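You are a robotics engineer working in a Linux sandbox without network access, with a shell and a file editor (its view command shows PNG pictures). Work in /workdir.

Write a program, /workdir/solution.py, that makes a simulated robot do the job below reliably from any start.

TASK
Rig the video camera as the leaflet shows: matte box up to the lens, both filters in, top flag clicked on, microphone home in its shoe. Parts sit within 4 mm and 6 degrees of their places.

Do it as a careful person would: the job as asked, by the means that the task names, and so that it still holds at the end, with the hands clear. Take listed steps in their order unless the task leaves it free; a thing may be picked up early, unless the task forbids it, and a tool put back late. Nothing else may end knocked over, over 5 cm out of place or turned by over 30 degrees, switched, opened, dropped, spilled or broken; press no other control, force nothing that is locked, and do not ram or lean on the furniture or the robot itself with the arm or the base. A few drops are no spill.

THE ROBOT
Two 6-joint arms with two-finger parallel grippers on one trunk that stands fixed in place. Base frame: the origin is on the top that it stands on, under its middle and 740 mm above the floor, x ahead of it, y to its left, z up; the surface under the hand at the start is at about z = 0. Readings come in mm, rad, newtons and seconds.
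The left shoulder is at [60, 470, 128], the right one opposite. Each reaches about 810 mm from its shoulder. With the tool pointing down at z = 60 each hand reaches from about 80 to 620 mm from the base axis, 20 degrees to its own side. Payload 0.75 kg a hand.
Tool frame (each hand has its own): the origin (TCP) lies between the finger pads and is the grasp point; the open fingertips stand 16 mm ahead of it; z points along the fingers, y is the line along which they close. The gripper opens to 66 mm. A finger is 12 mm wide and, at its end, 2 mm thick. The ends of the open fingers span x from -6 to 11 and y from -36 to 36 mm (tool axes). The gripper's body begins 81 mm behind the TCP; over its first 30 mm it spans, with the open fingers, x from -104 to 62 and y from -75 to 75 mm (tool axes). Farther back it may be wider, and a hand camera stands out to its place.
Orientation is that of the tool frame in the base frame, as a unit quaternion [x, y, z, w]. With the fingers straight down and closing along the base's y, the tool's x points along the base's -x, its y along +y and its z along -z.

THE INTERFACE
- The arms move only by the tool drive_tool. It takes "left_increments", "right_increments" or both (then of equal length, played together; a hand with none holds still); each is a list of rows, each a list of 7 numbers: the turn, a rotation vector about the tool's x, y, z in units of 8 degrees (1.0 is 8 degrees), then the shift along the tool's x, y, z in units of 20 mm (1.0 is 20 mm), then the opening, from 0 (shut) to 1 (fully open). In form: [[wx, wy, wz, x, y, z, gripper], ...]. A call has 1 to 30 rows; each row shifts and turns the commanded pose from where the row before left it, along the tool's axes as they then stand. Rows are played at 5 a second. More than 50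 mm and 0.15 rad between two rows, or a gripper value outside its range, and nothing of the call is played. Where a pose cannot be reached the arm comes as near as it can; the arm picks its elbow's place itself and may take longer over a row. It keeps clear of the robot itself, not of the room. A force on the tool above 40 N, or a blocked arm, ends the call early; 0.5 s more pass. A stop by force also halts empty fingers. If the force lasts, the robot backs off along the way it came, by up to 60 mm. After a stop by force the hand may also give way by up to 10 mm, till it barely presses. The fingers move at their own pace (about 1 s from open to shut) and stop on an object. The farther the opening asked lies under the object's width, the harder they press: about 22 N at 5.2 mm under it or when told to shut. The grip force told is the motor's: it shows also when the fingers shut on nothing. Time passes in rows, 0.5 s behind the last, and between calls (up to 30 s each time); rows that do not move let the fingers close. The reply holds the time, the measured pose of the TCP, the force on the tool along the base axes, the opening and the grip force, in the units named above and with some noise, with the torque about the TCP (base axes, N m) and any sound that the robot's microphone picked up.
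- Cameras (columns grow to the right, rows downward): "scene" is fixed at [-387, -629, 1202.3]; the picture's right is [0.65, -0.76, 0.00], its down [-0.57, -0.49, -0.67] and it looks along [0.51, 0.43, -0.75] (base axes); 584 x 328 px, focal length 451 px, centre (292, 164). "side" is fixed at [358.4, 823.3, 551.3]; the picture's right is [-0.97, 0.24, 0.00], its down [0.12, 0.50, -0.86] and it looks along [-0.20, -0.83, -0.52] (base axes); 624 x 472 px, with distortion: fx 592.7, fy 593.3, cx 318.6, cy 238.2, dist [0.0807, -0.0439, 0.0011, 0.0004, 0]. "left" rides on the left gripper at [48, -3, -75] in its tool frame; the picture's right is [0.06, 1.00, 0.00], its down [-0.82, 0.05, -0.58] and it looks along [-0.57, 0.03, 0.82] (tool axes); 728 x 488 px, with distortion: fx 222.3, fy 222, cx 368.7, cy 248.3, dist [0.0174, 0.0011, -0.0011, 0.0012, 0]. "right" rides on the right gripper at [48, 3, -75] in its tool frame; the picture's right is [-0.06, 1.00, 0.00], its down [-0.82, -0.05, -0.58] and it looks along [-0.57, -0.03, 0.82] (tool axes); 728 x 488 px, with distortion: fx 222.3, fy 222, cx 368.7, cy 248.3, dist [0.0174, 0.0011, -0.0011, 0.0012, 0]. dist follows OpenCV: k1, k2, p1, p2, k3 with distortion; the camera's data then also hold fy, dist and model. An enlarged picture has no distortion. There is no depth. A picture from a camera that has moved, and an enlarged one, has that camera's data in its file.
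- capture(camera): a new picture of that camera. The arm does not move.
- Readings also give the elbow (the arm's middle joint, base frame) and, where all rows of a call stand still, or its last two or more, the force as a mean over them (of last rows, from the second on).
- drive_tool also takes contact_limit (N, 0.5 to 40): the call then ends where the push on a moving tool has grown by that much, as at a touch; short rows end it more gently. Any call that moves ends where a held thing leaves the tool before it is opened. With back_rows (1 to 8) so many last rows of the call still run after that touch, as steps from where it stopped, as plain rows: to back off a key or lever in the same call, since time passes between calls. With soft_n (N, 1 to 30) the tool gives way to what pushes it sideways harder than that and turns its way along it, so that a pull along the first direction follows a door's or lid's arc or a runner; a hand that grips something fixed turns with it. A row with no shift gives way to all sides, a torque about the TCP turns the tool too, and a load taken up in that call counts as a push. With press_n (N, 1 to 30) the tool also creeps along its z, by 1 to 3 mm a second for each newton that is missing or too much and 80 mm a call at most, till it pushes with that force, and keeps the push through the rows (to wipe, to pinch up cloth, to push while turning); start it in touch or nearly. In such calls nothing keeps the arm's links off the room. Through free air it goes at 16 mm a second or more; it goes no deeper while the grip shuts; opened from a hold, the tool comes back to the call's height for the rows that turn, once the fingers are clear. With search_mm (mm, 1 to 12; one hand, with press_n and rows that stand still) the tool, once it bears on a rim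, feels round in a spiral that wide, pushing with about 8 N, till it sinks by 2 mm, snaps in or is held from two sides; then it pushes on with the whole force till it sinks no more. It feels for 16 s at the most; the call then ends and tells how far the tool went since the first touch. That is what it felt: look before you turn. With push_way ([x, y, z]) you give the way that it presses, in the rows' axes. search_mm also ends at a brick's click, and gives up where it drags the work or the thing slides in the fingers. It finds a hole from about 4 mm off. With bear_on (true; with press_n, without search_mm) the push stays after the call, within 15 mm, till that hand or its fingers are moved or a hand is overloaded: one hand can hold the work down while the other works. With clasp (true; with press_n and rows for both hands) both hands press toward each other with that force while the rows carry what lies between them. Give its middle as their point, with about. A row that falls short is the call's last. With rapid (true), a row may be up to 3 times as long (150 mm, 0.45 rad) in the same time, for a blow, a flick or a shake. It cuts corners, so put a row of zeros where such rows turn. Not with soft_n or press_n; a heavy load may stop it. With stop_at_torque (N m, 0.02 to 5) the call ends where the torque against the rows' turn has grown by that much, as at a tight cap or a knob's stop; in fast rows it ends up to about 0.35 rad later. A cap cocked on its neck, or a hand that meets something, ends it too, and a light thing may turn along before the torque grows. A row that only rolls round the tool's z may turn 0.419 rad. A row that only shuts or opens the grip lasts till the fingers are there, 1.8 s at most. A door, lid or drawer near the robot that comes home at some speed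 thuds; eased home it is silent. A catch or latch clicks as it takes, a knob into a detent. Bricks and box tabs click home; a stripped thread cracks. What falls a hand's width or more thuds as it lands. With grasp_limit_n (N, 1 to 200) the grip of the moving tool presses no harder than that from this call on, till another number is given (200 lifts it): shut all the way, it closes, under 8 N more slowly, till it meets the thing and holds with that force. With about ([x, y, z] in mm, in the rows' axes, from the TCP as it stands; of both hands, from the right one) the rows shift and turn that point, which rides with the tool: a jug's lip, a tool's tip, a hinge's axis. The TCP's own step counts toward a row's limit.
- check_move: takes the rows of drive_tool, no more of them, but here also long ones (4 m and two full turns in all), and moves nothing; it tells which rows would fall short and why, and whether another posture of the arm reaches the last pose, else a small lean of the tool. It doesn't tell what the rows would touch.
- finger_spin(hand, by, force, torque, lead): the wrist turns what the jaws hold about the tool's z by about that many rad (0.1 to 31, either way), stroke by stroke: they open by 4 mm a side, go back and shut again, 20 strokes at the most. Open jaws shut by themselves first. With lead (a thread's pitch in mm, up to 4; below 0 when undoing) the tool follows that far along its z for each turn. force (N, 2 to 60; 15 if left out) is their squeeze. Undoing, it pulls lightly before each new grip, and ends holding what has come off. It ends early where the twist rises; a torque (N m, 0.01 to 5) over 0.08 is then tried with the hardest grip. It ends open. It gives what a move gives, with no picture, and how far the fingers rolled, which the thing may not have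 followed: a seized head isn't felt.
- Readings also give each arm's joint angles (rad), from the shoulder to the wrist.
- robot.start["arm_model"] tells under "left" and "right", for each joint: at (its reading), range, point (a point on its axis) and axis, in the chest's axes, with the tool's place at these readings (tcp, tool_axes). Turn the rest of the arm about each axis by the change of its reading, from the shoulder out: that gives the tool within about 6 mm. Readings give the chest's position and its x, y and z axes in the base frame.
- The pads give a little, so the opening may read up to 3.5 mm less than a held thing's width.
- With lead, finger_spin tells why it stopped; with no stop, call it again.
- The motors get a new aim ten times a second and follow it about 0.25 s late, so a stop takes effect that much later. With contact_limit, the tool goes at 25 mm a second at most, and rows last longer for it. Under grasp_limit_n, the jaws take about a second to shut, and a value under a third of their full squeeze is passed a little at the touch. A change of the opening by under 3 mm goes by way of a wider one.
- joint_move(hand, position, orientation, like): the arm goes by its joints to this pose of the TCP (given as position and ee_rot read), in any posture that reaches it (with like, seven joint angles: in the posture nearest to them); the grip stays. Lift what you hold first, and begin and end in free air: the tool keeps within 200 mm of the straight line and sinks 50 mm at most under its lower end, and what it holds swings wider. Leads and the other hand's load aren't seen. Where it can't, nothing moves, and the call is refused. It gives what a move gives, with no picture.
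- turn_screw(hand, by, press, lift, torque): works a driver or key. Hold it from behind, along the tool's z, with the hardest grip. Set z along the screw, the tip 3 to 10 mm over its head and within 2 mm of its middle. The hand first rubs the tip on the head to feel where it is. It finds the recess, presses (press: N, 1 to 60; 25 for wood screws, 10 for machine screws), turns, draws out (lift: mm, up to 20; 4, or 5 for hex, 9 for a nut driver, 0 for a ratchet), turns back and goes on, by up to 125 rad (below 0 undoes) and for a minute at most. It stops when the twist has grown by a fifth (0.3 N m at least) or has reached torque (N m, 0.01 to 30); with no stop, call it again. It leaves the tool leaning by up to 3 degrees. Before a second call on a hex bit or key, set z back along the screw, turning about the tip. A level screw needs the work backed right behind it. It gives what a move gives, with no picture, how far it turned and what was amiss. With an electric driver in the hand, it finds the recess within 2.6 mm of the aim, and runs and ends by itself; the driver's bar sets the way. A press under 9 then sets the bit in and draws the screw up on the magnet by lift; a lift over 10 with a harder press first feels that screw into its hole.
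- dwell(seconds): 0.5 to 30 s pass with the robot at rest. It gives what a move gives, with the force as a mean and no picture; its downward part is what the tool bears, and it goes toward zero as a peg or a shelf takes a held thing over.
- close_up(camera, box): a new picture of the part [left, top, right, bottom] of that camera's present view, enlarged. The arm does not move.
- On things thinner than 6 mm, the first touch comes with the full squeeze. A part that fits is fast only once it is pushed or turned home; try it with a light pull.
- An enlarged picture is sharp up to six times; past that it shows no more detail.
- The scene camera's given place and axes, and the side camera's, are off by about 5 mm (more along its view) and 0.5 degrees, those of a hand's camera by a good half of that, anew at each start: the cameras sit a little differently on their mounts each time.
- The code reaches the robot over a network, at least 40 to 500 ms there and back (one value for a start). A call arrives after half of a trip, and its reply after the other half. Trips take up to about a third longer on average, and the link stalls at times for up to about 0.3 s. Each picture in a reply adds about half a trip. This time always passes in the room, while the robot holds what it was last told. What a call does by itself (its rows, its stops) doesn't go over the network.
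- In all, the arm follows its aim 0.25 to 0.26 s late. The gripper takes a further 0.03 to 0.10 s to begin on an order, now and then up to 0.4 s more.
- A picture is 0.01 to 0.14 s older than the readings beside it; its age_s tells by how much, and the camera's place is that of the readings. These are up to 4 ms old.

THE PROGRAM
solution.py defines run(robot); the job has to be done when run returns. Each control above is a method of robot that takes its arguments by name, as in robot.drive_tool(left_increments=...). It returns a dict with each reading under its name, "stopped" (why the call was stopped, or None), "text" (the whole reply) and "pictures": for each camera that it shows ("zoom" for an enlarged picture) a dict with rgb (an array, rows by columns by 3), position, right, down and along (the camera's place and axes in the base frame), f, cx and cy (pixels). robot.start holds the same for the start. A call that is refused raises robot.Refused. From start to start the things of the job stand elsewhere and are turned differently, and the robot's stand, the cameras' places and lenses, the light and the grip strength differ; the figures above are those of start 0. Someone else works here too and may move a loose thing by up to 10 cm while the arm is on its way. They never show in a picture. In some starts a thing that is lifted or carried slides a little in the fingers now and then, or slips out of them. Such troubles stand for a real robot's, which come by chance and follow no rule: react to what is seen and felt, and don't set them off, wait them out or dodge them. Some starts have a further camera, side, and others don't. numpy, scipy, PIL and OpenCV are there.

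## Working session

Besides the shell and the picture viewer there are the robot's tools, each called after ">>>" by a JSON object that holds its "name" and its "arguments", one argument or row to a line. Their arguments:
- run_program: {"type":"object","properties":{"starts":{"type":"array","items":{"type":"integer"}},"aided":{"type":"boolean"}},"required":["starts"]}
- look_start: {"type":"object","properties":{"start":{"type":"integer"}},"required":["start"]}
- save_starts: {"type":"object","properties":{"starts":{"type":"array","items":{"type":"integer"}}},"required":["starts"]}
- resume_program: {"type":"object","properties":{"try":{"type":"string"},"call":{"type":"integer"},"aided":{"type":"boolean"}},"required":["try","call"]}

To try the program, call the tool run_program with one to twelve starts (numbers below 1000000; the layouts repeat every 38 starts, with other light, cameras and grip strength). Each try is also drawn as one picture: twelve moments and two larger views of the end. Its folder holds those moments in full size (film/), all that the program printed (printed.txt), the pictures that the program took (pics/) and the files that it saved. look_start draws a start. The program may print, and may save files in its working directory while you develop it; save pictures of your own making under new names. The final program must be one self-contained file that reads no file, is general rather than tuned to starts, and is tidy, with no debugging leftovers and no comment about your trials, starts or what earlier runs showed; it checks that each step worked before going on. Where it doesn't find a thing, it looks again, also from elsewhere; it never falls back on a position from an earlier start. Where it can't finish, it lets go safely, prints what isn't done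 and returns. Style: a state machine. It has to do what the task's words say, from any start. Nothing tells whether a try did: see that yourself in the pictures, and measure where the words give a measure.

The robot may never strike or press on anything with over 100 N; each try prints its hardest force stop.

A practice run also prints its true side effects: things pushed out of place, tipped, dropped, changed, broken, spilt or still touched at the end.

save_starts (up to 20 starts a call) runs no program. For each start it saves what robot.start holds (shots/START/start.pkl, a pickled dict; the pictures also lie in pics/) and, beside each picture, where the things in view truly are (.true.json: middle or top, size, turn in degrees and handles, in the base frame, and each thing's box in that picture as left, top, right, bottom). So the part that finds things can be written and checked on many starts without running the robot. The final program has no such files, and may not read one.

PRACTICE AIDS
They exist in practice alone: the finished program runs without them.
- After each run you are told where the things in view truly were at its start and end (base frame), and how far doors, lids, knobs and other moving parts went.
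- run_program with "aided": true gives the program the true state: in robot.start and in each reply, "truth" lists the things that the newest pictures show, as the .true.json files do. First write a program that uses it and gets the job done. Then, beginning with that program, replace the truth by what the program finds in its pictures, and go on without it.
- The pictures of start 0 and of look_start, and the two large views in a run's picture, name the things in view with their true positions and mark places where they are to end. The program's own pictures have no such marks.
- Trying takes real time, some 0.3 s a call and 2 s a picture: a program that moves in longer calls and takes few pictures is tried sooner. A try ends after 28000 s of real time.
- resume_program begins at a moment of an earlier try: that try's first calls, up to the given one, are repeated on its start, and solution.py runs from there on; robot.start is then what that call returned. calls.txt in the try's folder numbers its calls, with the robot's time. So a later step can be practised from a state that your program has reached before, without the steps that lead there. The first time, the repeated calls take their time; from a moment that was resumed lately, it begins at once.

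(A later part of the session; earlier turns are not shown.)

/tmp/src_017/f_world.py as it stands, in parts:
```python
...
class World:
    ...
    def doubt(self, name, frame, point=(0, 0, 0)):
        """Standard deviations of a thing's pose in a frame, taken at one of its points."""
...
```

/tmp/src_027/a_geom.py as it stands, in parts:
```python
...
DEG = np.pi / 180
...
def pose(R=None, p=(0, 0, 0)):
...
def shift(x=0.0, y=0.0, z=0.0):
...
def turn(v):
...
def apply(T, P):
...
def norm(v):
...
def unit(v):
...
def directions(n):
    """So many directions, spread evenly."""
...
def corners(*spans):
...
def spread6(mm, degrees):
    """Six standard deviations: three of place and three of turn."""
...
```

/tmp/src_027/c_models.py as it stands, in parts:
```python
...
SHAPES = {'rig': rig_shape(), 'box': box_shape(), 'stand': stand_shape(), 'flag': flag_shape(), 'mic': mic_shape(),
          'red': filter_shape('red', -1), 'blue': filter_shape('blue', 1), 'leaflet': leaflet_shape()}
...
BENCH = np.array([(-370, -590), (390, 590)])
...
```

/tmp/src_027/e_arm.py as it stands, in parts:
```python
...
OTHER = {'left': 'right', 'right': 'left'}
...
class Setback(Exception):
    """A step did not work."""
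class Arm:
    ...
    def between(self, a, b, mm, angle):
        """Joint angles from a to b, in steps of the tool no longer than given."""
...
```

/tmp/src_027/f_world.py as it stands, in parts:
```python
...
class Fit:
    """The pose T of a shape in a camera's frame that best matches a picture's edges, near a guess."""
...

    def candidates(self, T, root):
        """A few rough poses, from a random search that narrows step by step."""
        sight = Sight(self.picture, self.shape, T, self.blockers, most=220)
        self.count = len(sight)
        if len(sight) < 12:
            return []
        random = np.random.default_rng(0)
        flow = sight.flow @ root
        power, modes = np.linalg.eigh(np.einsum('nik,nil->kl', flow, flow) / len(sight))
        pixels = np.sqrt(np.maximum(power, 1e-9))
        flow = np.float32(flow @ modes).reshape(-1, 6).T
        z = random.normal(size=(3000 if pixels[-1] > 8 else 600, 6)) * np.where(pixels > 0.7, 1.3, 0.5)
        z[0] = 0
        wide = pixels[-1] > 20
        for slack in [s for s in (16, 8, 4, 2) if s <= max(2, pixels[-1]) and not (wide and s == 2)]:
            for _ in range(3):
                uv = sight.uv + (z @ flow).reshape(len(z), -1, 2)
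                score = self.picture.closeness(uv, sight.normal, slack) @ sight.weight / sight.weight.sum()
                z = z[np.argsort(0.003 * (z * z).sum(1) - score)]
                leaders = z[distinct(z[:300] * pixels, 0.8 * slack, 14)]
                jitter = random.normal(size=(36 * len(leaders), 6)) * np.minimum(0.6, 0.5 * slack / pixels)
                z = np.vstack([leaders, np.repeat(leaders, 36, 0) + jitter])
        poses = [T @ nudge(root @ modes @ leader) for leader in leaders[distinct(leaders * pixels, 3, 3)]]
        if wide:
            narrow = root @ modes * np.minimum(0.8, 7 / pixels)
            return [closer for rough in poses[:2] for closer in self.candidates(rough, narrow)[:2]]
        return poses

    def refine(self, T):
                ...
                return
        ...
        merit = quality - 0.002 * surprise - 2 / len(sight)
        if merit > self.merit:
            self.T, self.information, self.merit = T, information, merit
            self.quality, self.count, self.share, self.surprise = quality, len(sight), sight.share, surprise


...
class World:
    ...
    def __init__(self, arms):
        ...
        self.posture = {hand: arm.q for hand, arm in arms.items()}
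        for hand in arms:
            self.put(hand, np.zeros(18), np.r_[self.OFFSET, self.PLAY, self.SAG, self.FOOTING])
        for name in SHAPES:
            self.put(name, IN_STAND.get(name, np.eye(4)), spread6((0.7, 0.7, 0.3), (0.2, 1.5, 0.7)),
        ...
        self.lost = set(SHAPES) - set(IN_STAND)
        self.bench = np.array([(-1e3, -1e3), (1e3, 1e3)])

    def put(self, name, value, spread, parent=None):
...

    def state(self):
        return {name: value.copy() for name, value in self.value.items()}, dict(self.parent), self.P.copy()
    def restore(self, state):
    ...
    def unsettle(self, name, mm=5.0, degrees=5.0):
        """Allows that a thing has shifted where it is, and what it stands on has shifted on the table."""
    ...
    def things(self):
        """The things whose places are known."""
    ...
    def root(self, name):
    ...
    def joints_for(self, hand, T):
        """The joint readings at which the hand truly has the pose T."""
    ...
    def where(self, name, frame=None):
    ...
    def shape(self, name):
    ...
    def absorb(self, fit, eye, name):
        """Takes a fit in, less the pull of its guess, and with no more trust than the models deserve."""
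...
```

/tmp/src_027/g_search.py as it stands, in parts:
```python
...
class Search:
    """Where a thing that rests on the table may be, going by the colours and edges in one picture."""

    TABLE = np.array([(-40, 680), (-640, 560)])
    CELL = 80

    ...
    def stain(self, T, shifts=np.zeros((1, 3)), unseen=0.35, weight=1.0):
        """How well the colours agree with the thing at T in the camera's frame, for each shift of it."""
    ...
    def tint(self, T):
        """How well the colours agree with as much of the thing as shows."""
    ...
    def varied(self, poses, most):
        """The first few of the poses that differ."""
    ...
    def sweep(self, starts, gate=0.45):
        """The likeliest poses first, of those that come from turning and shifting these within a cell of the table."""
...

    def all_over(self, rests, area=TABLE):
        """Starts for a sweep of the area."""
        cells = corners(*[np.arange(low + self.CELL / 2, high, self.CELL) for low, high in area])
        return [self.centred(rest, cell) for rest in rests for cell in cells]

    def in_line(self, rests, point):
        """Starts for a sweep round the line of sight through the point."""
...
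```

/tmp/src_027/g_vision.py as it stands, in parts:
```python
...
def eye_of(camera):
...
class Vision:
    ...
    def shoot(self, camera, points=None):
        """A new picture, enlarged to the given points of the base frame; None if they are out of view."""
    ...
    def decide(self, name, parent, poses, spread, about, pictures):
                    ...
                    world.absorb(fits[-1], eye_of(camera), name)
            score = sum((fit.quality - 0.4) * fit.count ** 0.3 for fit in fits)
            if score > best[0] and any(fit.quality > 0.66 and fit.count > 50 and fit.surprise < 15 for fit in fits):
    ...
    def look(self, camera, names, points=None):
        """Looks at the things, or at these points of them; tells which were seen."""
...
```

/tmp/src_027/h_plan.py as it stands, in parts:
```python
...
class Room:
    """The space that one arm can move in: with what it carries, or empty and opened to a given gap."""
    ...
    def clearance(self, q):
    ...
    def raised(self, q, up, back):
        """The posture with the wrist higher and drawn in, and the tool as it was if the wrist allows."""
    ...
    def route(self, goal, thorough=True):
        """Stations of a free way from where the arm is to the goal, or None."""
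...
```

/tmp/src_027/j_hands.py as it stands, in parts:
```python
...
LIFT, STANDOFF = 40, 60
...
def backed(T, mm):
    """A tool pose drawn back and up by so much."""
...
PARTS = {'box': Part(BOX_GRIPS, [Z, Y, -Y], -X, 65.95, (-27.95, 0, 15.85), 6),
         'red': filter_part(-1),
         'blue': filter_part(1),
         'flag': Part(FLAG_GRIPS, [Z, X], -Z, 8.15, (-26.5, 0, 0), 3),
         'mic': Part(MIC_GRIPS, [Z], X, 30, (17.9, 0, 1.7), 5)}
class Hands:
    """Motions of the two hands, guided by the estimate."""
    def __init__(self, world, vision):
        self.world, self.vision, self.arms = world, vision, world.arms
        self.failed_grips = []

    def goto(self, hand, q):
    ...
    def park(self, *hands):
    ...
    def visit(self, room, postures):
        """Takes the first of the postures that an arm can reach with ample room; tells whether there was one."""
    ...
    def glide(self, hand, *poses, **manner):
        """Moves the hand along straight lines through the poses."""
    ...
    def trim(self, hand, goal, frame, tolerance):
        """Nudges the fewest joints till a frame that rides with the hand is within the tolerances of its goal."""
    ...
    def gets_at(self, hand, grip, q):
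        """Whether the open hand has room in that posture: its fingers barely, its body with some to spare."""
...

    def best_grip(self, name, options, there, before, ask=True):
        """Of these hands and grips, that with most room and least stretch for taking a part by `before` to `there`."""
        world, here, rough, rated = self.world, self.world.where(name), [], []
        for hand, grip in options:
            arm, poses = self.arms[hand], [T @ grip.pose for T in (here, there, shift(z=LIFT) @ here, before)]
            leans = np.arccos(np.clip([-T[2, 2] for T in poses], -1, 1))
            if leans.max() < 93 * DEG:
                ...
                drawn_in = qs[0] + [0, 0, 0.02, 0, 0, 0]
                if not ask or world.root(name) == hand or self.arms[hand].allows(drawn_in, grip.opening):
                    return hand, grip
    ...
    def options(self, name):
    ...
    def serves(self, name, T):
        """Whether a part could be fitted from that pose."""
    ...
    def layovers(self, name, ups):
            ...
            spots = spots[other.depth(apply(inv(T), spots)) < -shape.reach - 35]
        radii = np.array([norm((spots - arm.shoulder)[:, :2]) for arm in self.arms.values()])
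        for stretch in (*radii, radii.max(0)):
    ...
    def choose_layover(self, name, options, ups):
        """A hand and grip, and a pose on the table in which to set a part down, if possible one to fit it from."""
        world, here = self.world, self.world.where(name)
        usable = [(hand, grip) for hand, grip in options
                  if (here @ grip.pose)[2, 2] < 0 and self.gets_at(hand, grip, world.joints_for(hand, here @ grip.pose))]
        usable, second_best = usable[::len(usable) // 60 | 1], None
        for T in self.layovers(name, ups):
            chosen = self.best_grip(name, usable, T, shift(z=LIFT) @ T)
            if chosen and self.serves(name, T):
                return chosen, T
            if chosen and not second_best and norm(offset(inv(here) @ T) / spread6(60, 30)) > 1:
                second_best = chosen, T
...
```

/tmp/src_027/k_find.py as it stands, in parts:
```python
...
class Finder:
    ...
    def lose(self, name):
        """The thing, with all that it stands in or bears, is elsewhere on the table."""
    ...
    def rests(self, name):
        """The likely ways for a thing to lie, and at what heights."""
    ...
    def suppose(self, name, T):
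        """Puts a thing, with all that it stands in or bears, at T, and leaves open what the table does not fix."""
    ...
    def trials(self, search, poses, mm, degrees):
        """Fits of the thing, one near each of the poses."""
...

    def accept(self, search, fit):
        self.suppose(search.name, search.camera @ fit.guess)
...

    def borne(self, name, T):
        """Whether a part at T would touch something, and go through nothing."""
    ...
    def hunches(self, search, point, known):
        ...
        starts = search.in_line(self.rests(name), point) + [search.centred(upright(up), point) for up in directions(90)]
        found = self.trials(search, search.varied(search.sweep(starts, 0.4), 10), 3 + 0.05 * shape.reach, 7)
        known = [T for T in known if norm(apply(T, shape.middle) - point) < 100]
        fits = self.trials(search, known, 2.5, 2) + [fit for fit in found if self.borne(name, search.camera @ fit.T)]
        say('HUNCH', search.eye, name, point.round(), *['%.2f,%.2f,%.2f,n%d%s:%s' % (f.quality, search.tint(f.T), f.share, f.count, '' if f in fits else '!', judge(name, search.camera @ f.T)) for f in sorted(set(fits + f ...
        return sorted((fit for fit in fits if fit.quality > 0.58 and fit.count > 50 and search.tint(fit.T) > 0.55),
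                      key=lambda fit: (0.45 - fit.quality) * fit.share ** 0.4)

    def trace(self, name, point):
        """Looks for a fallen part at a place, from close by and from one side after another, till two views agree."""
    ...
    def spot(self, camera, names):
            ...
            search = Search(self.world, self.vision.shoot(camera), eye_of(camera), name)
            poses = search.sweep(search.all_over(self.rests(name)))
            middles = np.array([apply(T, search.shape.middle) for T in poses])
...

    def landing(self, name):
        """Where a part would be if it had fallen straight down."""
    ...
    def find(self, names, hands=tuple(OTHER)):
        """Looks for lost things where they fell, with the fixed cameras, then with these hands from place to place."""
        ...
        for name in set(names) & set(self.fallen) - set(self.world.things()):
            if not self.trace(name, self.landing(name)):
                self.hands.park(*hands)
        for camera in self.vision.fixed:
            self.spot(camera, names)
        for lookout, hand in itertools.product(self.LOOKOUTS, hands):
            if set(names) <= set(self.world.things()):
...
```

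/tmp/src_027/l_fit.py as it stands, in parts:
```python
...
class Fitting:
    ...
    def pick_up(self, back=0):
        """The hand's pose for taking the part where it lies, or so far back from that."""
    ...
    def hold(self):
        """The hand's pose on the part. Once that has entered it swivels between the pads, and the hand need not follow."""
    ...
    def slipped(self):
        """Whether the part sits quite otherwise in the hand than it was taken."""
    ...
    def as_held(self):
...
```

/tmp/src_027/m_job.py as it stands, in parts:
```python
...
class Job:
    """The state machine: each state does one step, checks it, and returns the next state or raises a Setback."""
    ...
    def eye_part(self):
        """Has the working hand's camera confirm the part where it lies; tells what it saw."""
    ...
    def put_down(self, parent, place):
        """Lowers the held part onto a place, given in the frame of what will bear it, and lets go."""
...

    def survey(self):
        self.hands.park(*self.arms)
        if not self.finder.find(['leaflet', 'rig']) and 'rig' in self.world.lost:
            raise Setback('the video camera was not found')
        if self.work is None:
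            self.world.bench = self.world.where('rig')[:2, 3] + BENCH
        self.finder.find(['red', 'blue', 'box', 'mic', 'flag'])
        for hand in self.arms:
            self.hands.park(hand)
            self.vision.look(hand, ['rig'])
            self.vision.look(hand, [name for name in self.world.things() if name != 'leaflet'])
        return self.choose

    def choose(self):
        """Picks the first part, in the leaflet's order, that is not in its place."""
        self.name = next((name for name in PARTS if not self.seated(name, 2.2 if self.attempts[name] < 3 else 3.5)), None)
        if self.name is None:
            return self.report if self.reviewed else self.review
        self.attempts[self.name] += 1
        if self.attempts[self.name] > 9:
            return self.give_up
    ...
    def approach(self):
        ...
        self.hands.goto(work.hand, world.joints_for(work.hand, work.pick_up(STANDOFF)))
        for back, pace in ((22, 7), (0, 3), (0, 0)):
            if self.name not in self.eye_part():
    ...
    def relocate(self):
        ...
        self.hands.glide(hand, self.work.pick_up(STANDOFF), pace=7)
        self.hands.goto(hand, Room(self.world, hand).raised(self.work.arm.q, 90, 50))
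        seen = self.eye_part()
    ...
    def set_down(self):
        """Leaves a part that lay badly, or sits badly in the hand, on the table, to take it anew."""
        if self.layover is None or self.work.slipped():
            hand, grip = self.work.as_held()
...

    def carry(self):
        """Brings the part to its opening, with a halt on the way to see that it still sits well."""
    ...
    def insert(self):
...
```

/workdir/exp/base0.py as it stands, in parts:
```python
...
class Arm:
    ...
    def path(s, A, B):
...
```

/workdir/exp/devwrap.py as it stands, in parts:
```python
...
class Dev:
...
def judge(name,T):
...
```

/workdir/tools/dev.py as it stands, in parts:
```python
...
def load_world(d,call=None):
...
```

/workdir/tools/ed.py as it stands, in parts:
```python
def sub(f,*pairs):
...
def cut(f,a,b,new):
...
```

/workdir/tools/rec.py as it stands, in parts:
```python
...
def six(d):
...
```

```bash
cd /workdir; PYTHONPATH=tools python3 - <<'E'
from ed import *
sub('src/f_world.py','''        if merit > self.merit:
''','''        if merit > self.merit and not self.miscoloured(sight):
''','''    def candidates(self, T, root):''','''    def miscoloured(self, sight):
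        """Whether a red shape lies on something blue, or a blue one on something red."""
        u, v = np.rint(np.r_[sight.uv + 2 * sight.normal, sight.uv - 2 * sight.normal]).astype(int).T
        r, g, b = self.picture.rgb[v, u].T
        redness = np.mean(r > 2 * g + 5) - np.mean(b > 1.3 * r + 5)
        return {'red': redness < -0.2, 'blue': redness > 0.2}.get(self.shape.paints[0], False)

    def candidates(self, T, root):''',
'''        for hand in arms:
            self.put(hand, np.zeros(18), np.r_[self.OFFSET, self.PLAY, self.SAG, self.FOOTING])
''','''        for hand in arms:
            self.doubt(hand)
''','''    def state(self):''','''    def doubt(self, hand):
        """Forgets how far an arm's readings are off."""
        self.put(hand, np.zeros(18), np.r_[self.OFFSET, self.PLAY, self.SAG, self.FOOTING])

    def state(self):''','np.array([(-1e3, -1e3), (1e3, 1e3)])','np.array([(-400, -700), (800, 700)])')
sub('src/g_search.py','''    TABLE = np.array([(-40, 680), (-640, 560)])
''','''    AREA = np.array([(-40, -640), (680, 560)])
''','''    def all_over(self, rests, area=TABLE):
        """Starts for a sweep of the area."""
        cells = corners(*[np.arange(low + self.CELL / 2, high, self.CELL) for low, high in area])
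''','''    def all_over(self, rests, bench):
        """Starts for a sweep of as much of the table as the arms reach."""
        cells = corners(*[np.arange(low + self.CELL / 2, high, self.CELL) for low, high in np.clip(self.AREA, *bench).T])
''')
cut('src/k_find.py','    def accept(self','    def borne','''    def explore(self, search, poses, most):
        """Fits near the first few of the poses that differ, and of the best of these turned back to front."""
        mm = 3 + 0.05 * search.shape.reach
        fits = sorted(self.trials(search, search.varied(poses, most), mm, 6), key=Fit.evidence)
        return fits + self.trials(search, [search.camera @ fit.T @ turn(np.pi * Z) for fit in fits[-1:]], mm, 6)

    def accept(self, search, fit):
        self.suppose(search.name, search.camera @ fit.guess)
        self.world.absorb(fit, search.eye, search.name)

    def examine(self, camera, name, middle, table):
        """Enlarges a place and takes the thing to stand there if it clearly fits, and so does what goes with it."""
        world = self.world
        picture = self.vision.shoot(camera, middle + (SHAPES[name].reach + 35) * directions(30))
        if picture is None:
            return False
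        search = Search(world, picture, eye_of(camera), name, table)
        company = [other for other in SHAPES if other != name and world.root(other) == world.root(name)]
        fits = self.explore(search, search.sweep(search.in_line(self.rests(name), middle)), 5)
        for fit in sorted(fits, key=Fit.evidence, reverse=True):
            if fit.quality > (0.62 if name in ('rig', 'box') else 0.7) and search.stain(fit.T, unseen=0.6)[0] > 0.5:
                before = world.state()
                self.accept(search, fit)
                others = [world.fit(picture, search.eye, other) for other in company]
                if fit.share + sum(other.share * np.clip(7 * (other.quality - 0.58), -1, 1) for other in others) > 0.5:
                    return True
                world.restore(before)
                self.lose(name)
        return False

''')
sub('src/k_find.py','''self.trials(search, search.varied(search.sweep(starts, 0.4), 10), 3 + 0.05 * shape.reach, 7)''','self.explore(search, search.sweep(starts, 0.4), 10)',
'''search.tint(fit.T) > 0.55),
                      key=lambda fit: (0.45 - fit.quality) * fit.share ** 0.4)''','''search.tint(fit.T) > 0.55),
                      key=Fit.evidence, reverse=True)''','key=lambda fit: (0.45 - fit.quality) * fit.share ** 0.4)[:5]','key=Fit.evidence, reverse=True)[:5]',
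'search.all_over(self.rests(name))','search.all_over(self.rests(name), self.world.bench)',
'''            if not self.trace(name, self.landing(name)):
                self.hands.park(*hands)
''','''            if not self.trace(name, self.landing(name)):
                for hand in hands:
                    self.spot(hand, [name])
                self.hands.park(*hands)
''','''    def landing(self''','''    def orient(self, hand):
        """Has a hand's camera see the rig plainly, which tells how far that arm's readings are off; tells if it did."""
        world, eye = self.world, eye_of(hand)
        spot = apply(world.where('rig'), SHAPES['rig'].middle)
        ahead, aside, _ = spot - world.arms[hand].shoulder
        for radius in (200, 330, 260):
            lookout = self.hands.lookout(hand, np.arctan2(abs(aside), ahead) / DEG, radius)
            if self.hands.visit(Room(world, hand), [lookout]):
                fit = world.fit(self.vision.shoot(hand, spot + 200 * directions(30)), eye, 'rig')
                if fit.quality > 0.62 and fit.share > 0.4:
                    world.absorb(fit, eye, 'rig')
                    return True
                world.doubt(hand)
        return False

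    def landing(self''')
sub('src/f_world.py','''    def miscoloured(self''','''    def evidence(self):
        return (self.quality - 0.4) * self.count ** 0.3

    def miscoloured(self''')
sub('src/g_vision.py','sum((fit.quality - 0.4) * fit.count ** 0.3 for fit in fits)','sum(fit.evidence() for fit in fits)')
cut('src/m_job.py','    def survey(self','    def choose(self','''    def survey(self):
        """Finds the rig, takes each arm's bearings from it, and finds the parts."""
        self.hands.park(*self.arms)
        if not self.finder.find(['leaflet', 'rig']) and 'rig' in self.world.lost:
            raise Setback('the video camera was not found')
        self.world.unsettle('rig', 2, 1)
        for hand in self.arms:
            if not self.finder.orient(hand):
                self.finder.lose('rig')
                raise Setback(f'the {hand} hand does not see the video camera')
            self.hands.park(hand)
        if self.work is None:
            self.world.bench = self.world.where('rig')[:2, 3] + BENCH
        self.finder.find(['red', 'blue', 'box', 'mic', 'flag'])
        for hand in self.arms:
            self.hands.park(hand)
            self.vision.look(hand, [name for name in self.world.things() if name != 'leaflet'])
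        return self.choose

''')
cut('src/m_job.py','        for back, pace in ((22, 7)','''        self.hands.goto(hand, Room(self.world, hand).raised''','''        for back, pace in ((22, 7), (0, 3)):
            if self.name not in self.eye_part() or self.hands.glide(work.hand, work.pick_up(back), pace=pace):
                return self.relocate
        if self.name not in self.eye_part() or norm((work.pick_up() - world.where(work.hand))[:3, 3]) > 7:
            return self.relocate
        self.hands.trim(work.hand, work.pick_up(), np.eye(4), spread6((1.2, 0.8, 1.2), 0.7))
        return self.grasp

    def relocate(self):
        """The part is not where it was, or the hand did not get to it: backs off and looks afresh."""
        hand, last = self.work.hand, self.world.where(self.name)
        self.hands.glide(hand, backed(self.world.where(hand), 40), pace=7, free=False)
''')
sub('src/j_hands.py','''        for hand, grip in options:
            arm, poses = self.arms[hand], [T @ grip.pose for T in (here, there, shift(z=LIFT) @ here, before)]
''','''        held = world.root(name) in self.arms
        here, lifted = (before, before) if held else (here, shift(z=LIFT) @ here)
        for hand, grip in options:
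            arm, poses = self.arms[hand], [T @ grip.pose for T in (here, there, lifted, before)]
''','if not ask or world.root(name) == hand or','if held or not ask or',
'''        usable = [(hand, grip) for hand, grip in options
                  if (here @ grip.pose)[2, 2] < 0 and self.gets_at(hand, grip, world.joints_for(hand, here @ grip.pose))]
''','''        usable = [(hand, grip) for hand, grip in options if world.root(name) == hand
                  or (here @ grip.pose)[2, 2] < 0 and self.gets_at(hand, grip, world.joints_for(hand, here @ grip.pose))]
''')
E
cat > exp/survey.py <<'E'
def _choose(s):
    w=s.world
    print(len(Dev.calls),*[l.split('fit')[1].split('(')[0].strip() for l in Dev.lines if ' rig q' in l][:3],*[n+':'+(judge(n,w.where(n)) if n in w.things() else 'LOST') for n in SHAPES if n!='leaflet' or n not in w.things()],sep='; ')
Job.choose=_choose
E
tools/build.sh exp/devwrap.py exp/job.py exp/survey.py; grep -n -m3 -B12 "no free way" runs/026_start0/log.txt | cut -c1-200 | head -30
```

```text
2343 solution.py
449-[359 804s] STATE plan blue
450-[361 810s] PLAN [361] -X1(251,265,4) 1/1/105 l26 lean11 >+Z0(240,-200,53)
451-[361 810s] STATE approach blue
452-[363 814s]   fit left blue q0.90 n426 s1 (-0.5 0.4 -0.9 | 0.1 -0.3 -0.3) 
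453-[365 818s]   fit left blue q0.93 n334 s1 (-0.1 0.6 -0.3 | -0.0 -0.0 0.1) 
454-[367 822s]   fit left blue q0.95 n329 s1 (-0.2 0.4 0.2 | 0.1 -0.0 0.1) 
455-[368 825s]  trim (-2.3 -1.4 -0.3 | 0.0 -0.2 0.0) 1 (-1.1 0.7 -0.1 | -0.1 -0.0 -0.5)
456-[368 825s] STATE grasp blue
457-[370 826s]   fit left blue q0.94 n247 s0 (-0.3 -0.2 1.1 | -0.6 -0.1 -0.1) 
458-[370 826s] STATE lift blue left gap 25.10 (-1.7 0.2 0.4 | 0.0 -0.1 0.1)
459-[372 832s]   fit left blue q0.91 n247 s0 (0.1 0.0 -0.2 | 0.1 0.1 -0.1) 
460-[372 832s] STATE set_down blue left gap 25.10 (-1.6 0.2 0.1 | 0.1 0.0 0.0)
461:[372 832s] SETBACK no free way for the left arm
462-[372 832s] STATE recover blue left gap 25.10 (-1.6 0.2 0.1 | 0.1 0.0 0.0)
463-[373 832s]   fit left blue q0.91 n247 s0 (0.0 -0.0 -0.0 | -0.0 -0.0 0.0) 
464-[373 832s] STATE lift blue left gap 25.10 (-1.6 0.2 0.1 | 0.1 0.0 0.0)
465-[375 840s]   fit left blue q0.90 n249 s0 (0.3 0.1 -0.4 | -0.0 0.1 -0.1) 
466-[375 840s] STATE set_down blue left gap 25.10 (-1.3 0.3 -0.4 | 0.2 0.1 0.0)
467:[375 840s] SETBACK no free way for the left arm
468-[375 840s] STATE recover blue left gap 25.10 (-1.3 0.3 -0.4 | 0.2 0.1 0.0)
469-[376 840s]   fit left blue q0.90 n249 s0 (0.0 0.0 -0.0 | 0.0 -0.0 0.0) 
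470-[376 840s] STATE lift blue left gap 25.10 (-1.3 0.3 -0.4 | 0.1 0.1 -0.0)
471-[376 840s] STATE set_down blue left gap 25.10 (-1.3 0.3 -0.4 | 0.1 0.1 -0.0)
472:[376 840s] SETBACK no free way for the left arm
```

>>> {"name": "run_program", "arguments": {
  "starts": [78,79,2,40,54,64,92,28,23,69],
  "aided": true
}}

```text
start 78: the program ran to its end; ended at 38 s after 24 calls; force stops 0; side effects: none; picture: runs/028_start78/film.png
truly, at the start (base frame, mm): matte box middle [232.0, -311.0, 75.0], turned 30.0 degrees; red filter middle [272.0, 165.0, 61.0], turned -92.0 degrees; blue filter middle [274.0, 212.0, 61.0], turned -92.0 degrees; orange microphone middle [50.0, 246.0, 22.0], turned 4.0 degrees; top flag middle [286.0, -511.0, 8.0], turned 142.0 degrees; video camera middle [218.0, -80.0, 88.0], turned -90.0 degrees; leaflet middle [481.0, -229.0, 133.0], turned -89.0 degrees; filter stand middle [273.0, 189.0, 15.0], turned -92.0 degrees
truly, at the end (base frame, mm): matte box middle [232.0, -311.0, 75.0], turned 30.0 degrees; red filter middle [272.0, 165.0, 61.0], turned -92.0 degrees; blue filter middle [274.0, 212.0, 61.0], turned -92.0 degrees; orange microphone middle [50.0, 246.0, 22.0], turned 4.0 degrees; top flag middle [286.0, -511.0, 8.0], turned 142.0 degrees; leaflet middle [481.0, -229.0, 133.0], turned -89.0 degrees; filter stand middle [273.0, 189.0, 15.0], turned -92.0 degrees; video camera middle [218.0, -80.0, 88.0], turned -90.0 degrees
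24; left rig q0.77 n600 s5; right rig q0.73 n600 s1; left rig q0.74 n165 s6; rig:4/0/0; box:3/0/0; stand:4/0/0; flag:4/0/-0; mic:4/0/-0; red:4/0/-0; blue:5/0/0

start 79: the program ran to its end; ended at 54 s after 39 calls; force stops 0; side effects: none; picture: runs/028_start79/film.png
truly, at the start (base frame, mm): matte box middle [43.0, -241.0, 75.0], turned 163.0 degrees; red filter middle [343.0, 112.0, 61.0], turned -110.0 degrees; blue filter middle [359.0, 157.0, 61.0], turned -110.0 degrees; orange microphone middle [226.0, 289.0, 22.0], turned -54.0 degrees; top flag middle [161.0, -286.0, 8.0], turned 8.0 degrees; video camera middle [268.0, -80.0, 88.0], turned -90.0 degrees; leaflet middle [492.0, -269.0, 133.0], turned -80.0 degrees; filter stand middle [351.0, 134.0, 15.0], turned -110.0 degrees
truly, at the end (base frame, mm): matte box middle [43.0, -241.0, 75.0], turned 163.0 degrees; red filter middle [343.0, 112.0, 61.0], turned -110.0 degrees; blue filter middle [359.0, 157.0, 61.0], turned -110.0 degrees; orange microphone middle [226.0, 289.0, 22.0], turned -54.0 degrees; top flag middle [161.0, -286.0, 8.0], turned 8.0 degrees; leaflet middle [492.0, -269.0, 133.0], turned -80.0 degrees; filter stand middle [351.0, 134.0, 15.0], turned -110.0 degrees; video camera middle [268.0, -80.0, 88.0], turned -90.0 degrees
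39; left rig q0.80 n600 s1; right rig q0.71 n600 s1; left rig q0.84 n481 s3; rig:4/0/-1; box:2/0/0; stand:5/0/-1; flag:4/0/-1; mic:5/0/-1; red:4/3/-2; blue:6/0/-1

start 2: the program ran to its end; ended at 34 s after 24 calls; force stops 0; side effects: none; picture: runs/028_start2/film.png
truly, at the start (base frame, mm): matte box middle [232.0, -311.0, 75.0], turned 30.0 degrees; red filter middle [272.0, 165.0, 61.0], turned -92.0 degrees; blue filter middle [274.0, 213.0, 61.0], turned -92.0 degrees; orange microphone middle [49.0, 246.0, 22.0], turned 4.0 degrees; top flag middle [286.0, -511.0, 8.0], turned 142.0 degrees; video camera middle [218.0, -80.0, 88.0], turned -90.0 degrees; leaflet middle [481.0, -229.0, 133.0], turned -89.0 degrees; filter stand middle [273.0, 189.0, 15.0], turned -92.0 degrees
truly, at the end (base frame, mm): matte box middle [232.0, -311.0, 75.0], turned 30.0 degrees; red filter middle [272.0, 165.0, 61.0], turned -92.0 degrees; blue filter middle [274.0, 213.0, 61.0], turned -92.0 degrees; orange microphone middle [49.0, 246.0, 22.0], turned 4.0 degrees; top flag middle [286.0, -511.0, 8.0], turned 142.0 degrees; leaflet middle [481.0, -229.0, 133.0], turned -89.0 degrees; filter stand middle [273.0, 189.0, 15.0], turned -92.0 degrees; video camera middle [218.0, -80.0, 88.0], turned -90.0 degrees
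24; left rig q0.66 n600 s5; right rig q0.72 n600 s2; left rig q0.83 n133 s7; rig:4/0/0; box:4/0/0; stand:5/0/-0; flag:5/0/-0; mic:6/0/-1; red:5/0/-0; blue:5/1/-0

start 40: the program ran to its end; ended at 30 s after 24 calls; force stops 0; side effects: none; picture: runs/028_start40/film.png
truly, at the start (base frame, mm): matte box middle [232.0, -311.0, 75.0], turned 30.0 degrees; red filter middle [272.0, 165.0, 61.0], turned -92.0 degrees; blue filter middle [274.0, 213.0, 61.0], turned -92.0 degrees; orange microphone middle [49.0, 246.0, 22.0], turned 4.0 degrees; top flag middle [286.0, -511.0, 8.0], turned 142.0 degrees; video camera middle [218.0, -80.0, 88.0], turned -90.0 degrees; leaflet middle [481.0, -229.0, 133.0], turned -89.0 degrees; filter stand middle [273.0, 189.0, 15.0], turned -92.0 degrees
truly, at the end (base frame, mm): matte box middle [232.0, -311.0, 75.0], turned 30.0 degrees; red filter middle [272.0, 165.0, 61.0], turned -92.0 degrees; blue filter middle [274.0, 213.0, 61.0], turned -92.0 degrees; orange microphone middle [49.0, 246.0, 22.0], turned 4.0 degrees; top flag middle [286.0, -511.0, 8.0], turned 142.0 degrees; leaflet middle [481.0, -229.0, 133.0], turned -89.0 degrees; filter stand middle [273.0, 189.0, 15.0], turned -92.0 degrees; video camera middle [218.0, -80.0, 88.0], turned -90.0 degrees
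24; left rig q0.75 n600 s5; right rig q0.76 n600 s2; left rig q0.91 n149 s10; rig:4/0/0; box:4/0/-0; stand:5/0/-0; flag:4/0/-0; mic:6/0/-0; red:5/0/-0; blue:5/0/0

start 54: the program ran to its end; ended at 40 s after 24 calls; force stops 0; side effects: none; picture: runs/028_start54/film.png
truly, at the start (base frame, mm): matte box middle [64.0, -135.0, 75.0], turned 157.0 degrees; red filter middle [268.0, 301.0, 61.0], turned -67.0 degrees; blue filter middle [249.0, 346.0, 61.0], turned -67.0 degrees; orange microphone middle [133.0, 335.0, 22.0], turned -80.0 degrees; top flag middle [164.0, -140.0, 8.0], turned -1.0 degrees; filter stand middle [258.0, 324.0, 15.0], turned -67.0 degrees; video camera middle [118.0, 70.0, 88.0], turned -90.0 degrees; leaflet middle [371.0, -9.0, 133.0], turned -90.0 degrees
truly, at the end (base frame, mm): matte box middle [64.0, -135.0, 75.0], turned 157.0 degrees; red filter middle [268.0, 301.0, 61.0], turned -67.0 degrees; blue filter middle [249.0, 346.0, 61.0], turned -67.0 degrees; orange microphone middle [133.0, 335.0, 22.0], turned -80.0 degrees; top flag middle [164.0, -140.0, 8.0], turned -1.0 degrees; filter stand middle [258.0, 324.0, 15.0], turned -67.0 degrees; video camera middle [118.0, 70.0, 88.0], turned -90.0 degrees
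24; left rig q0.64 n529 s2; right rig q0.73 n600 s2; left rig q0.77 n600 s6; rig:8/0/-1; box:5/0/-1; stand:13/0/-1; flag:6/0/-1; mic:11/0/-1; red:12/0/-1; blue:12/0/-1

start 64: the program ran to its end; ended at 25 s after 24 calls; force stops 0; side effects: none; picture: runs/028_start64/film.png
truly, at the start (base frame, mm): matte box middle [419.0, -146.0, 75.0], turned -97.0 degrees; red filter middle [279.0, 321.0, 61.0], turned -81.0 degrees; blue filter middle [272.0, 368.0, 61.0], turned -81.0 degrees; orange microphone middle [534.0, 412.0, 22.0], turned -166.0 degrees; top flag middle [202.0, -364.0, 8.0], turned -92.0 degrees; video camera middle [318.0, 70.0, 88.0], turned -90.0 degrees; filter stand middle [276.0, 344.0, 15.0], turned -81.0 degrees
truly, at the end (base frame, mm): matte box middle [419.0, -146.0, 75.0], turned -97.0 degrees; red filter middle [279.0, 321.0, 61.0], turned -81.0 degrees; blue filter middle [272.0, 368.0, 61.0], turned -81.0 degrees; orange microphone middle [534.0, 412.0, 22.0], turned -166.0 degrees; top flag middle [202.0, -364.0, 8.0], turned -92.0 degrees; filter stand middle [276.0, 344.0, 15.0], turned -81.0 degrees; video camera middle [318.0, 70.0, 88.0], turned -90.0 degrees
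24; left rig q0.74 n600 s2; right rig q0.70 n600 s0; left rig q0.64 n136 s1; rig:6/0/0; box:5/0/1; stand:8/0/-1; flag:2/0/0; mic:9/0/0; red:7/0/-0; blue:8/0/-0

start 92: the program ran to its end; ended at 28 s after 24 calls; force stops 0; side effects: none; picture: runs/028_start92/film.png
truly, at the start (base frame, mm): matte box middle [64.0, -135.0, 75.0], turned 157.0 degrees; red filter middle [268.0, 301.0, 61.0], turned -67.0 degrees; blue filter middle [249.0, 346.0, 61.0], turned -67.0 degrees; orange microphone middle [133.0, 335.0, 22.0], turned -80.0 degrees; top flag middle [164.0, -140.0, 8.0], turned -1.0 degrees; filter stand middle [258.0, 324.0, 15.0], turned -67.0 degrees; video camera middle [118.0, 70.0, 88.0], turned -90.0 degrees; leaflet middle [371.0, -9.0, 133.0], turned -90.0 degrees
truly, at the end (base frame, mm): matte box middle [64.0, -135.0, 75.0], turned 157.0 degrees; red filter middle [268.0, 301.0, 61.0], turned -67.0 degrees; blue filter middle [249.0, 346.0, 61.0], turned -67.0 degrees; orange microphone middle [133.0, 335.0, 22.0], turned -80.0 degrees; top flag middle [164.0, -140.0, 8.0], turned -1.0 degrees; filter stand middle [258.0, 324.0, 15.0], turned -67.0 degrees; video camera middle [118.0, 70.0, 88.0], turned -90.0 degrees
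24; left rig q0.68 n518 s5; right rig q0.77 n591 s2; left rig q0.78 n599 s6; rig:6/0/-1; box:3/0/-1; stand:10/0/-1; flag:3/0/-1; mic:9/0/-1; red:9/0/-1; blue:10/0/-1

start 28: the program ran to its end; ended at 34 s after 24 calls; force stops 0; side effects: none; picture: runs/028_start28/film.png
truly, at the start (base frame, mm): matte box middle [269.0, -226.0, 75.0], turned 172.0 degrees; red filter middle [365.0, 165.0, 61.0], turned -108.0 degrees; blue filter middle [380.0, 211.0, 61.0], turned -108.0 degrees; orange microphone middle [229.0, 371.0, 22.0], turned 147.0 degrees; top flag middle [218.0, -432.0, 8.0], turned -151.0 degrees; video camera middle [318.0, -30.0, 88.0], turned -90.0 degrees; filter stand middle [372.0, 188.0, 15.0], turned -108.0 degrees; leaflet middle [511.0, -189.0, 133.0], turned -93.0 degrees
truly, at the end (base frame, mm): matte box middle [269.0, -226.0, 75.0], turned 172.0 degrees; red filter middle [365.0, 165.0, 61.0], turned -108.0 degrees; blue filter middle [380.0, 211.0, 61.0], turned -108.0 degrees; orange microphone middle [229.0, 371.0, 22.0], turned 147.0 degrees; top flag middle [218.0, -432.0, 8.0], turned -151.0 degrees; filter stand middle [372.0, 188.0, 15.0], turned -108.0 degrees; leaflet middle [511.0, -189.0, 133.0], turned -93.0 degrees; video camera middle [318.0, -30.0, 88.0], turned -90.0 degrees
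24; left rig q0.80 n600 s0; right rig q0.73 n600 s0; left rig q0.53 n55 s9; rig:3/0/-0; box:1/0/-0; stand:1/0/-0; flag:1/0/-0; mic:3/0/-0; red:2/0/-0; blue:1/0/-1

start 23: the program ran to its end; ended at 43 s after 32 calls; force stops 0; side effects: none; picture: runs/028_start23/film.png
truly, at the start (base frame, mm): matte box middle [209.0, -60.0, 75.0], turned 5.0 degrees; red filter middle [411.0, 331.0, 61.0], turned -86.0 degrees; blue filter middle [407.0, 379.0, 61.0], turned -86.0 degrees; orange microphone middle [207.0, 235.0, 22.0], turned -105.0 degrees; top flag middle [209.0, -329.0, 8.0], turned 87.0 degrees; video camera middle [318.0, 70.0, 88.0], turned -90.0 degrees; filter stand middle [409.0, 355.0, 15.0], turned -86.0 degrees
truly, at the end (base frame, mm): matte box middle [209.0, -60.0, 75.0], turned 5.0 degrees; red filter middle [411.0, 331.0, 61.0], turned -86.0 degrees; blue filter middle [407.0, 379.0, 61.0], turned -86.0 degrees; orange microphone middle [207.0, 235.0, 22.0], turned -105.0 degrees; top flag middle [209.0, -329.0, 8.0], turned 87.0 degrees; filter stand middle [409.0, 355.0, 15.0], turned -86.0 degrees; video camera middle [318.0, 70.0, 88.0], turned -90.0 degrees; leaflet middle [495.0, -94.0, 133.0], turned -89.0 degrees
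32; left rig q0.76 n600 s2; right rig q0.69 n600 s1; left rig q0.71 n148 s11; rig:1/0/-0; box:1/0/0; stand:3/0/-0; flag:2/0/0; mic:3/0/0; red:3/0/-0; blue:3/0/-0

start 69: the program ran to its end; ended at 35 s after 26 calls; force stops 0; side effects: none; picture: runs/028_start69/film.png
truly, at the start (base frame, mm): matte box middle [320.0, -158.0, 75.0], turned 173.0 degrees; red filter middle [494.0, 243.0, 61.0], turned -81.0 degrees; blue filter middle [486.0, 291.0, 61.0], turned -81.0 degrees; orange microphone middle [246.0, 381.0, 22.0], turned -89.0 degrees; top flag middle [122.0, -325.0, 8.0], turned -155.0 degrees; video camera middle [318.0, 70.0, 88.0], turned -90.0 degrees; filter stand middle [490.0, 267.0, 15.0], turned -81.0 degrees; leaflet middle [545.0, -55.0, 133.0], turned -79.0 degrees
truly, at the end (base frame, mm): matte box middle [320.0, -158.0, 75.0], turned 173.0 degrees; red filter middle [494.0, 243.0, 61.0], turned -81.0 degrees; blue filter middle [486.0, 291.0, 61.0], turned -81.0 degrees; orange microphone middle [246.0, 381.0, 22.0], turned -89.0 degrees; top flag middle [122.0, -325.0, 8.0], turned -155.0 degrees; video camera middle [318.0, 70.0, 88.0], turned -90.0 degrees; filter stand middle [490.0, 267.0, 15.0], turned -81.0 degrees
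26; left rig q0.75 n600 s2; right rig q0.72 n600 s3; left rig q0.80 n48 s2; rig:2/0/1; box:3/0/1; stand:6/0/0; flag:3/0/1; mic:7/0/0; red:6/0/0; blue:5/0/0
```

```bash
cd /workdir; sed -i 's/if fit.quality > 0.62 and fit.share > 0.4:/if fit.fair() and fit.share > 0.4:/' src/k_find.py; cat > /tmp/t.py <<'E'
import sys;sys.path.insert(0,'/workdir/tools')
from rec import *
w=load_world('026_start0',359);H=Hands(w,None);name='blue'
(hand,g),T=H.choose_layover(name,H.options(name),PARTS[name].ups)
print(hand,six(g.pose),six(T))
for z in (0,40):
    q=w.joints_for(hand,shift(z=z)@T@g.pose);print(q,Room(w,hand,g.opening,alone=True).clearance(q),Room(w,hand,g.opening).clearance(q))
w=load_world('026_start0',376);R=Room(w,hand);print(w.arms[hand].q,R.clearance(q),R.route(q))
print([round(R.clearance(x)) for x in R.arm.between(R.arm.q,q,22,.15)])
for up in (40,110,220):
  for back in (0,110,300):
    x=R.raised(q,up,back);print(up,back,x,R.clearance(x),[round(R.clearance(y)) for y in R.arm.between(x,q,22,.15)])
E
python3 /tmp/t.py
```

```text
left (-12.4 21.0 95.1 | 137.9 0.0 115.7) (240.0 -200.0 0.0 | 0.0 0.0 -40.0)
[-1.51  0.84  1.26  1.86  0.85  0.99] -0.11305182173516926 -0.11305182173516926
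[-1.51  0.77  1.25  1.79  0.83  1.1 ] -0.5418281564588483 -0.5418281564588483
[-0.94 -0.39  2.42  0.04  0.95 -0.12] -1.0357622428205815 None
[6, 5, 4, 5, 4, -2, -8, -18, -28, -25, -22, -26, -29, -30, -20, -22, -24, -23, -22, -21, -26, -23, -18, -18, -16, -6, -1]
40 0 [-1.51  0.71  1.22  1.71  0.82  1.22] 1.0962789194022093 [-1, -1]
40 110 [-1.51  0.38  1.8   1.93  0.88  0.89] -16.978058154038553 [-17, -13, -16, -14, -13, -1]
40 300 [-1.51 -0.11  2.51  2.07  0.97  0.64] -26.77054644811408 [-20, -24, -17, -7, -4, -8, -3, -4, -16, -16, -17, -15, -15, -16, -11, -1]
110 0 [-1.51  0.64  1.11  1.53  0.81  1.47] 24.34917616191602 [25, 24, 9, -1, 0, -1]
110 110 [-1.51  0.27  1.71  1.75  0.82  1.15] 8.331574866459327 [4, 4, -1, -2, -2, -11, -9, -1]
110 300 [-1.51 -0.29  2.39  1.86  0.85  0.99] -17.258198229759785 [-15, -2, -3, -3, -2, -3, -3, -3, 9, 0, -1, -9, -4, -14, -10, -1]
220 0 [-1.51  0.61  0.78  1.22  0.88  1.93] 28.0 [28, 28, 28, 28, 28, 26, 23, 14, 2, 1, -1]
220 110 [-1.51  0.18  1.46  1.43  0.82  1.61] 28.0 [28, 28, 21, 21, 13, 5, 1, 7, 10, -3, -5, -1]
220 300 [-1.51 -0.42  2.11  1.47  0.81  1.55] 28.0 [28, 28, 28, 28, 28, 28, 28, 28, 28, 28, 21, 9, 3, 4, 0, -2, 5, -8, -8, -1]
```

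```bash
cd /workdir; PYTHONPATH=tools python3 - <<'E'
from ed import *
cut('src/m_job.py','        if self.layover is None or self.work.slipped():','    def carry(self','''        work, ups = self.work, PARTS[self.name].ups
        if work.slipped():
            ups = ups + [unit(k * Z - work.hold()[:3, 2]) for k in (3, 1, 0)]
        self.hands.park(OTHER[work.hand])
        self.layover = self.hands.choose_layover(self.name, [work.as_held()], ups)[1]
        self.hands.failed_spots.append(self.layover[:3, 3])
        self.put_down(None, self.layover)
        self.hands.failed_spots.pop()
        self.finder.fallen[self.name] = self.layover
        return self.choose

''')
sub('src/j_hands.py','self.failed_grips = []','self.failed_grips, self.failed_spots = [], []',
'''        radii = np.array([norm((spots''','''        for spot in self.failed_spots:
            spots = spots[norm(spots - spot) > 60]
        radii = np.array([norm((spots''',
'''            if chosen and self.serves(name, T):
                return chosen, T
            if chosen and not second_best''','''            if not chosen or not self.roomy(*chosen, shift(z=LIFT) @ T):
                continue
            if self.serves(name, T):
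                return chosen, T
            if not second_best''','''    def best_grip(self''','''    def roomy(self, hand, grip, T):
        """Whether an arm has ample room when it holds a part at that pose."""
        return Room(self.world, hand, grip.opening).clearance(self.world.joints_for(hand, T @ grip.pose)) > 15

    def best_grip(self''')
E
tools/bd.sh
```

```text
2350 solution.py
```

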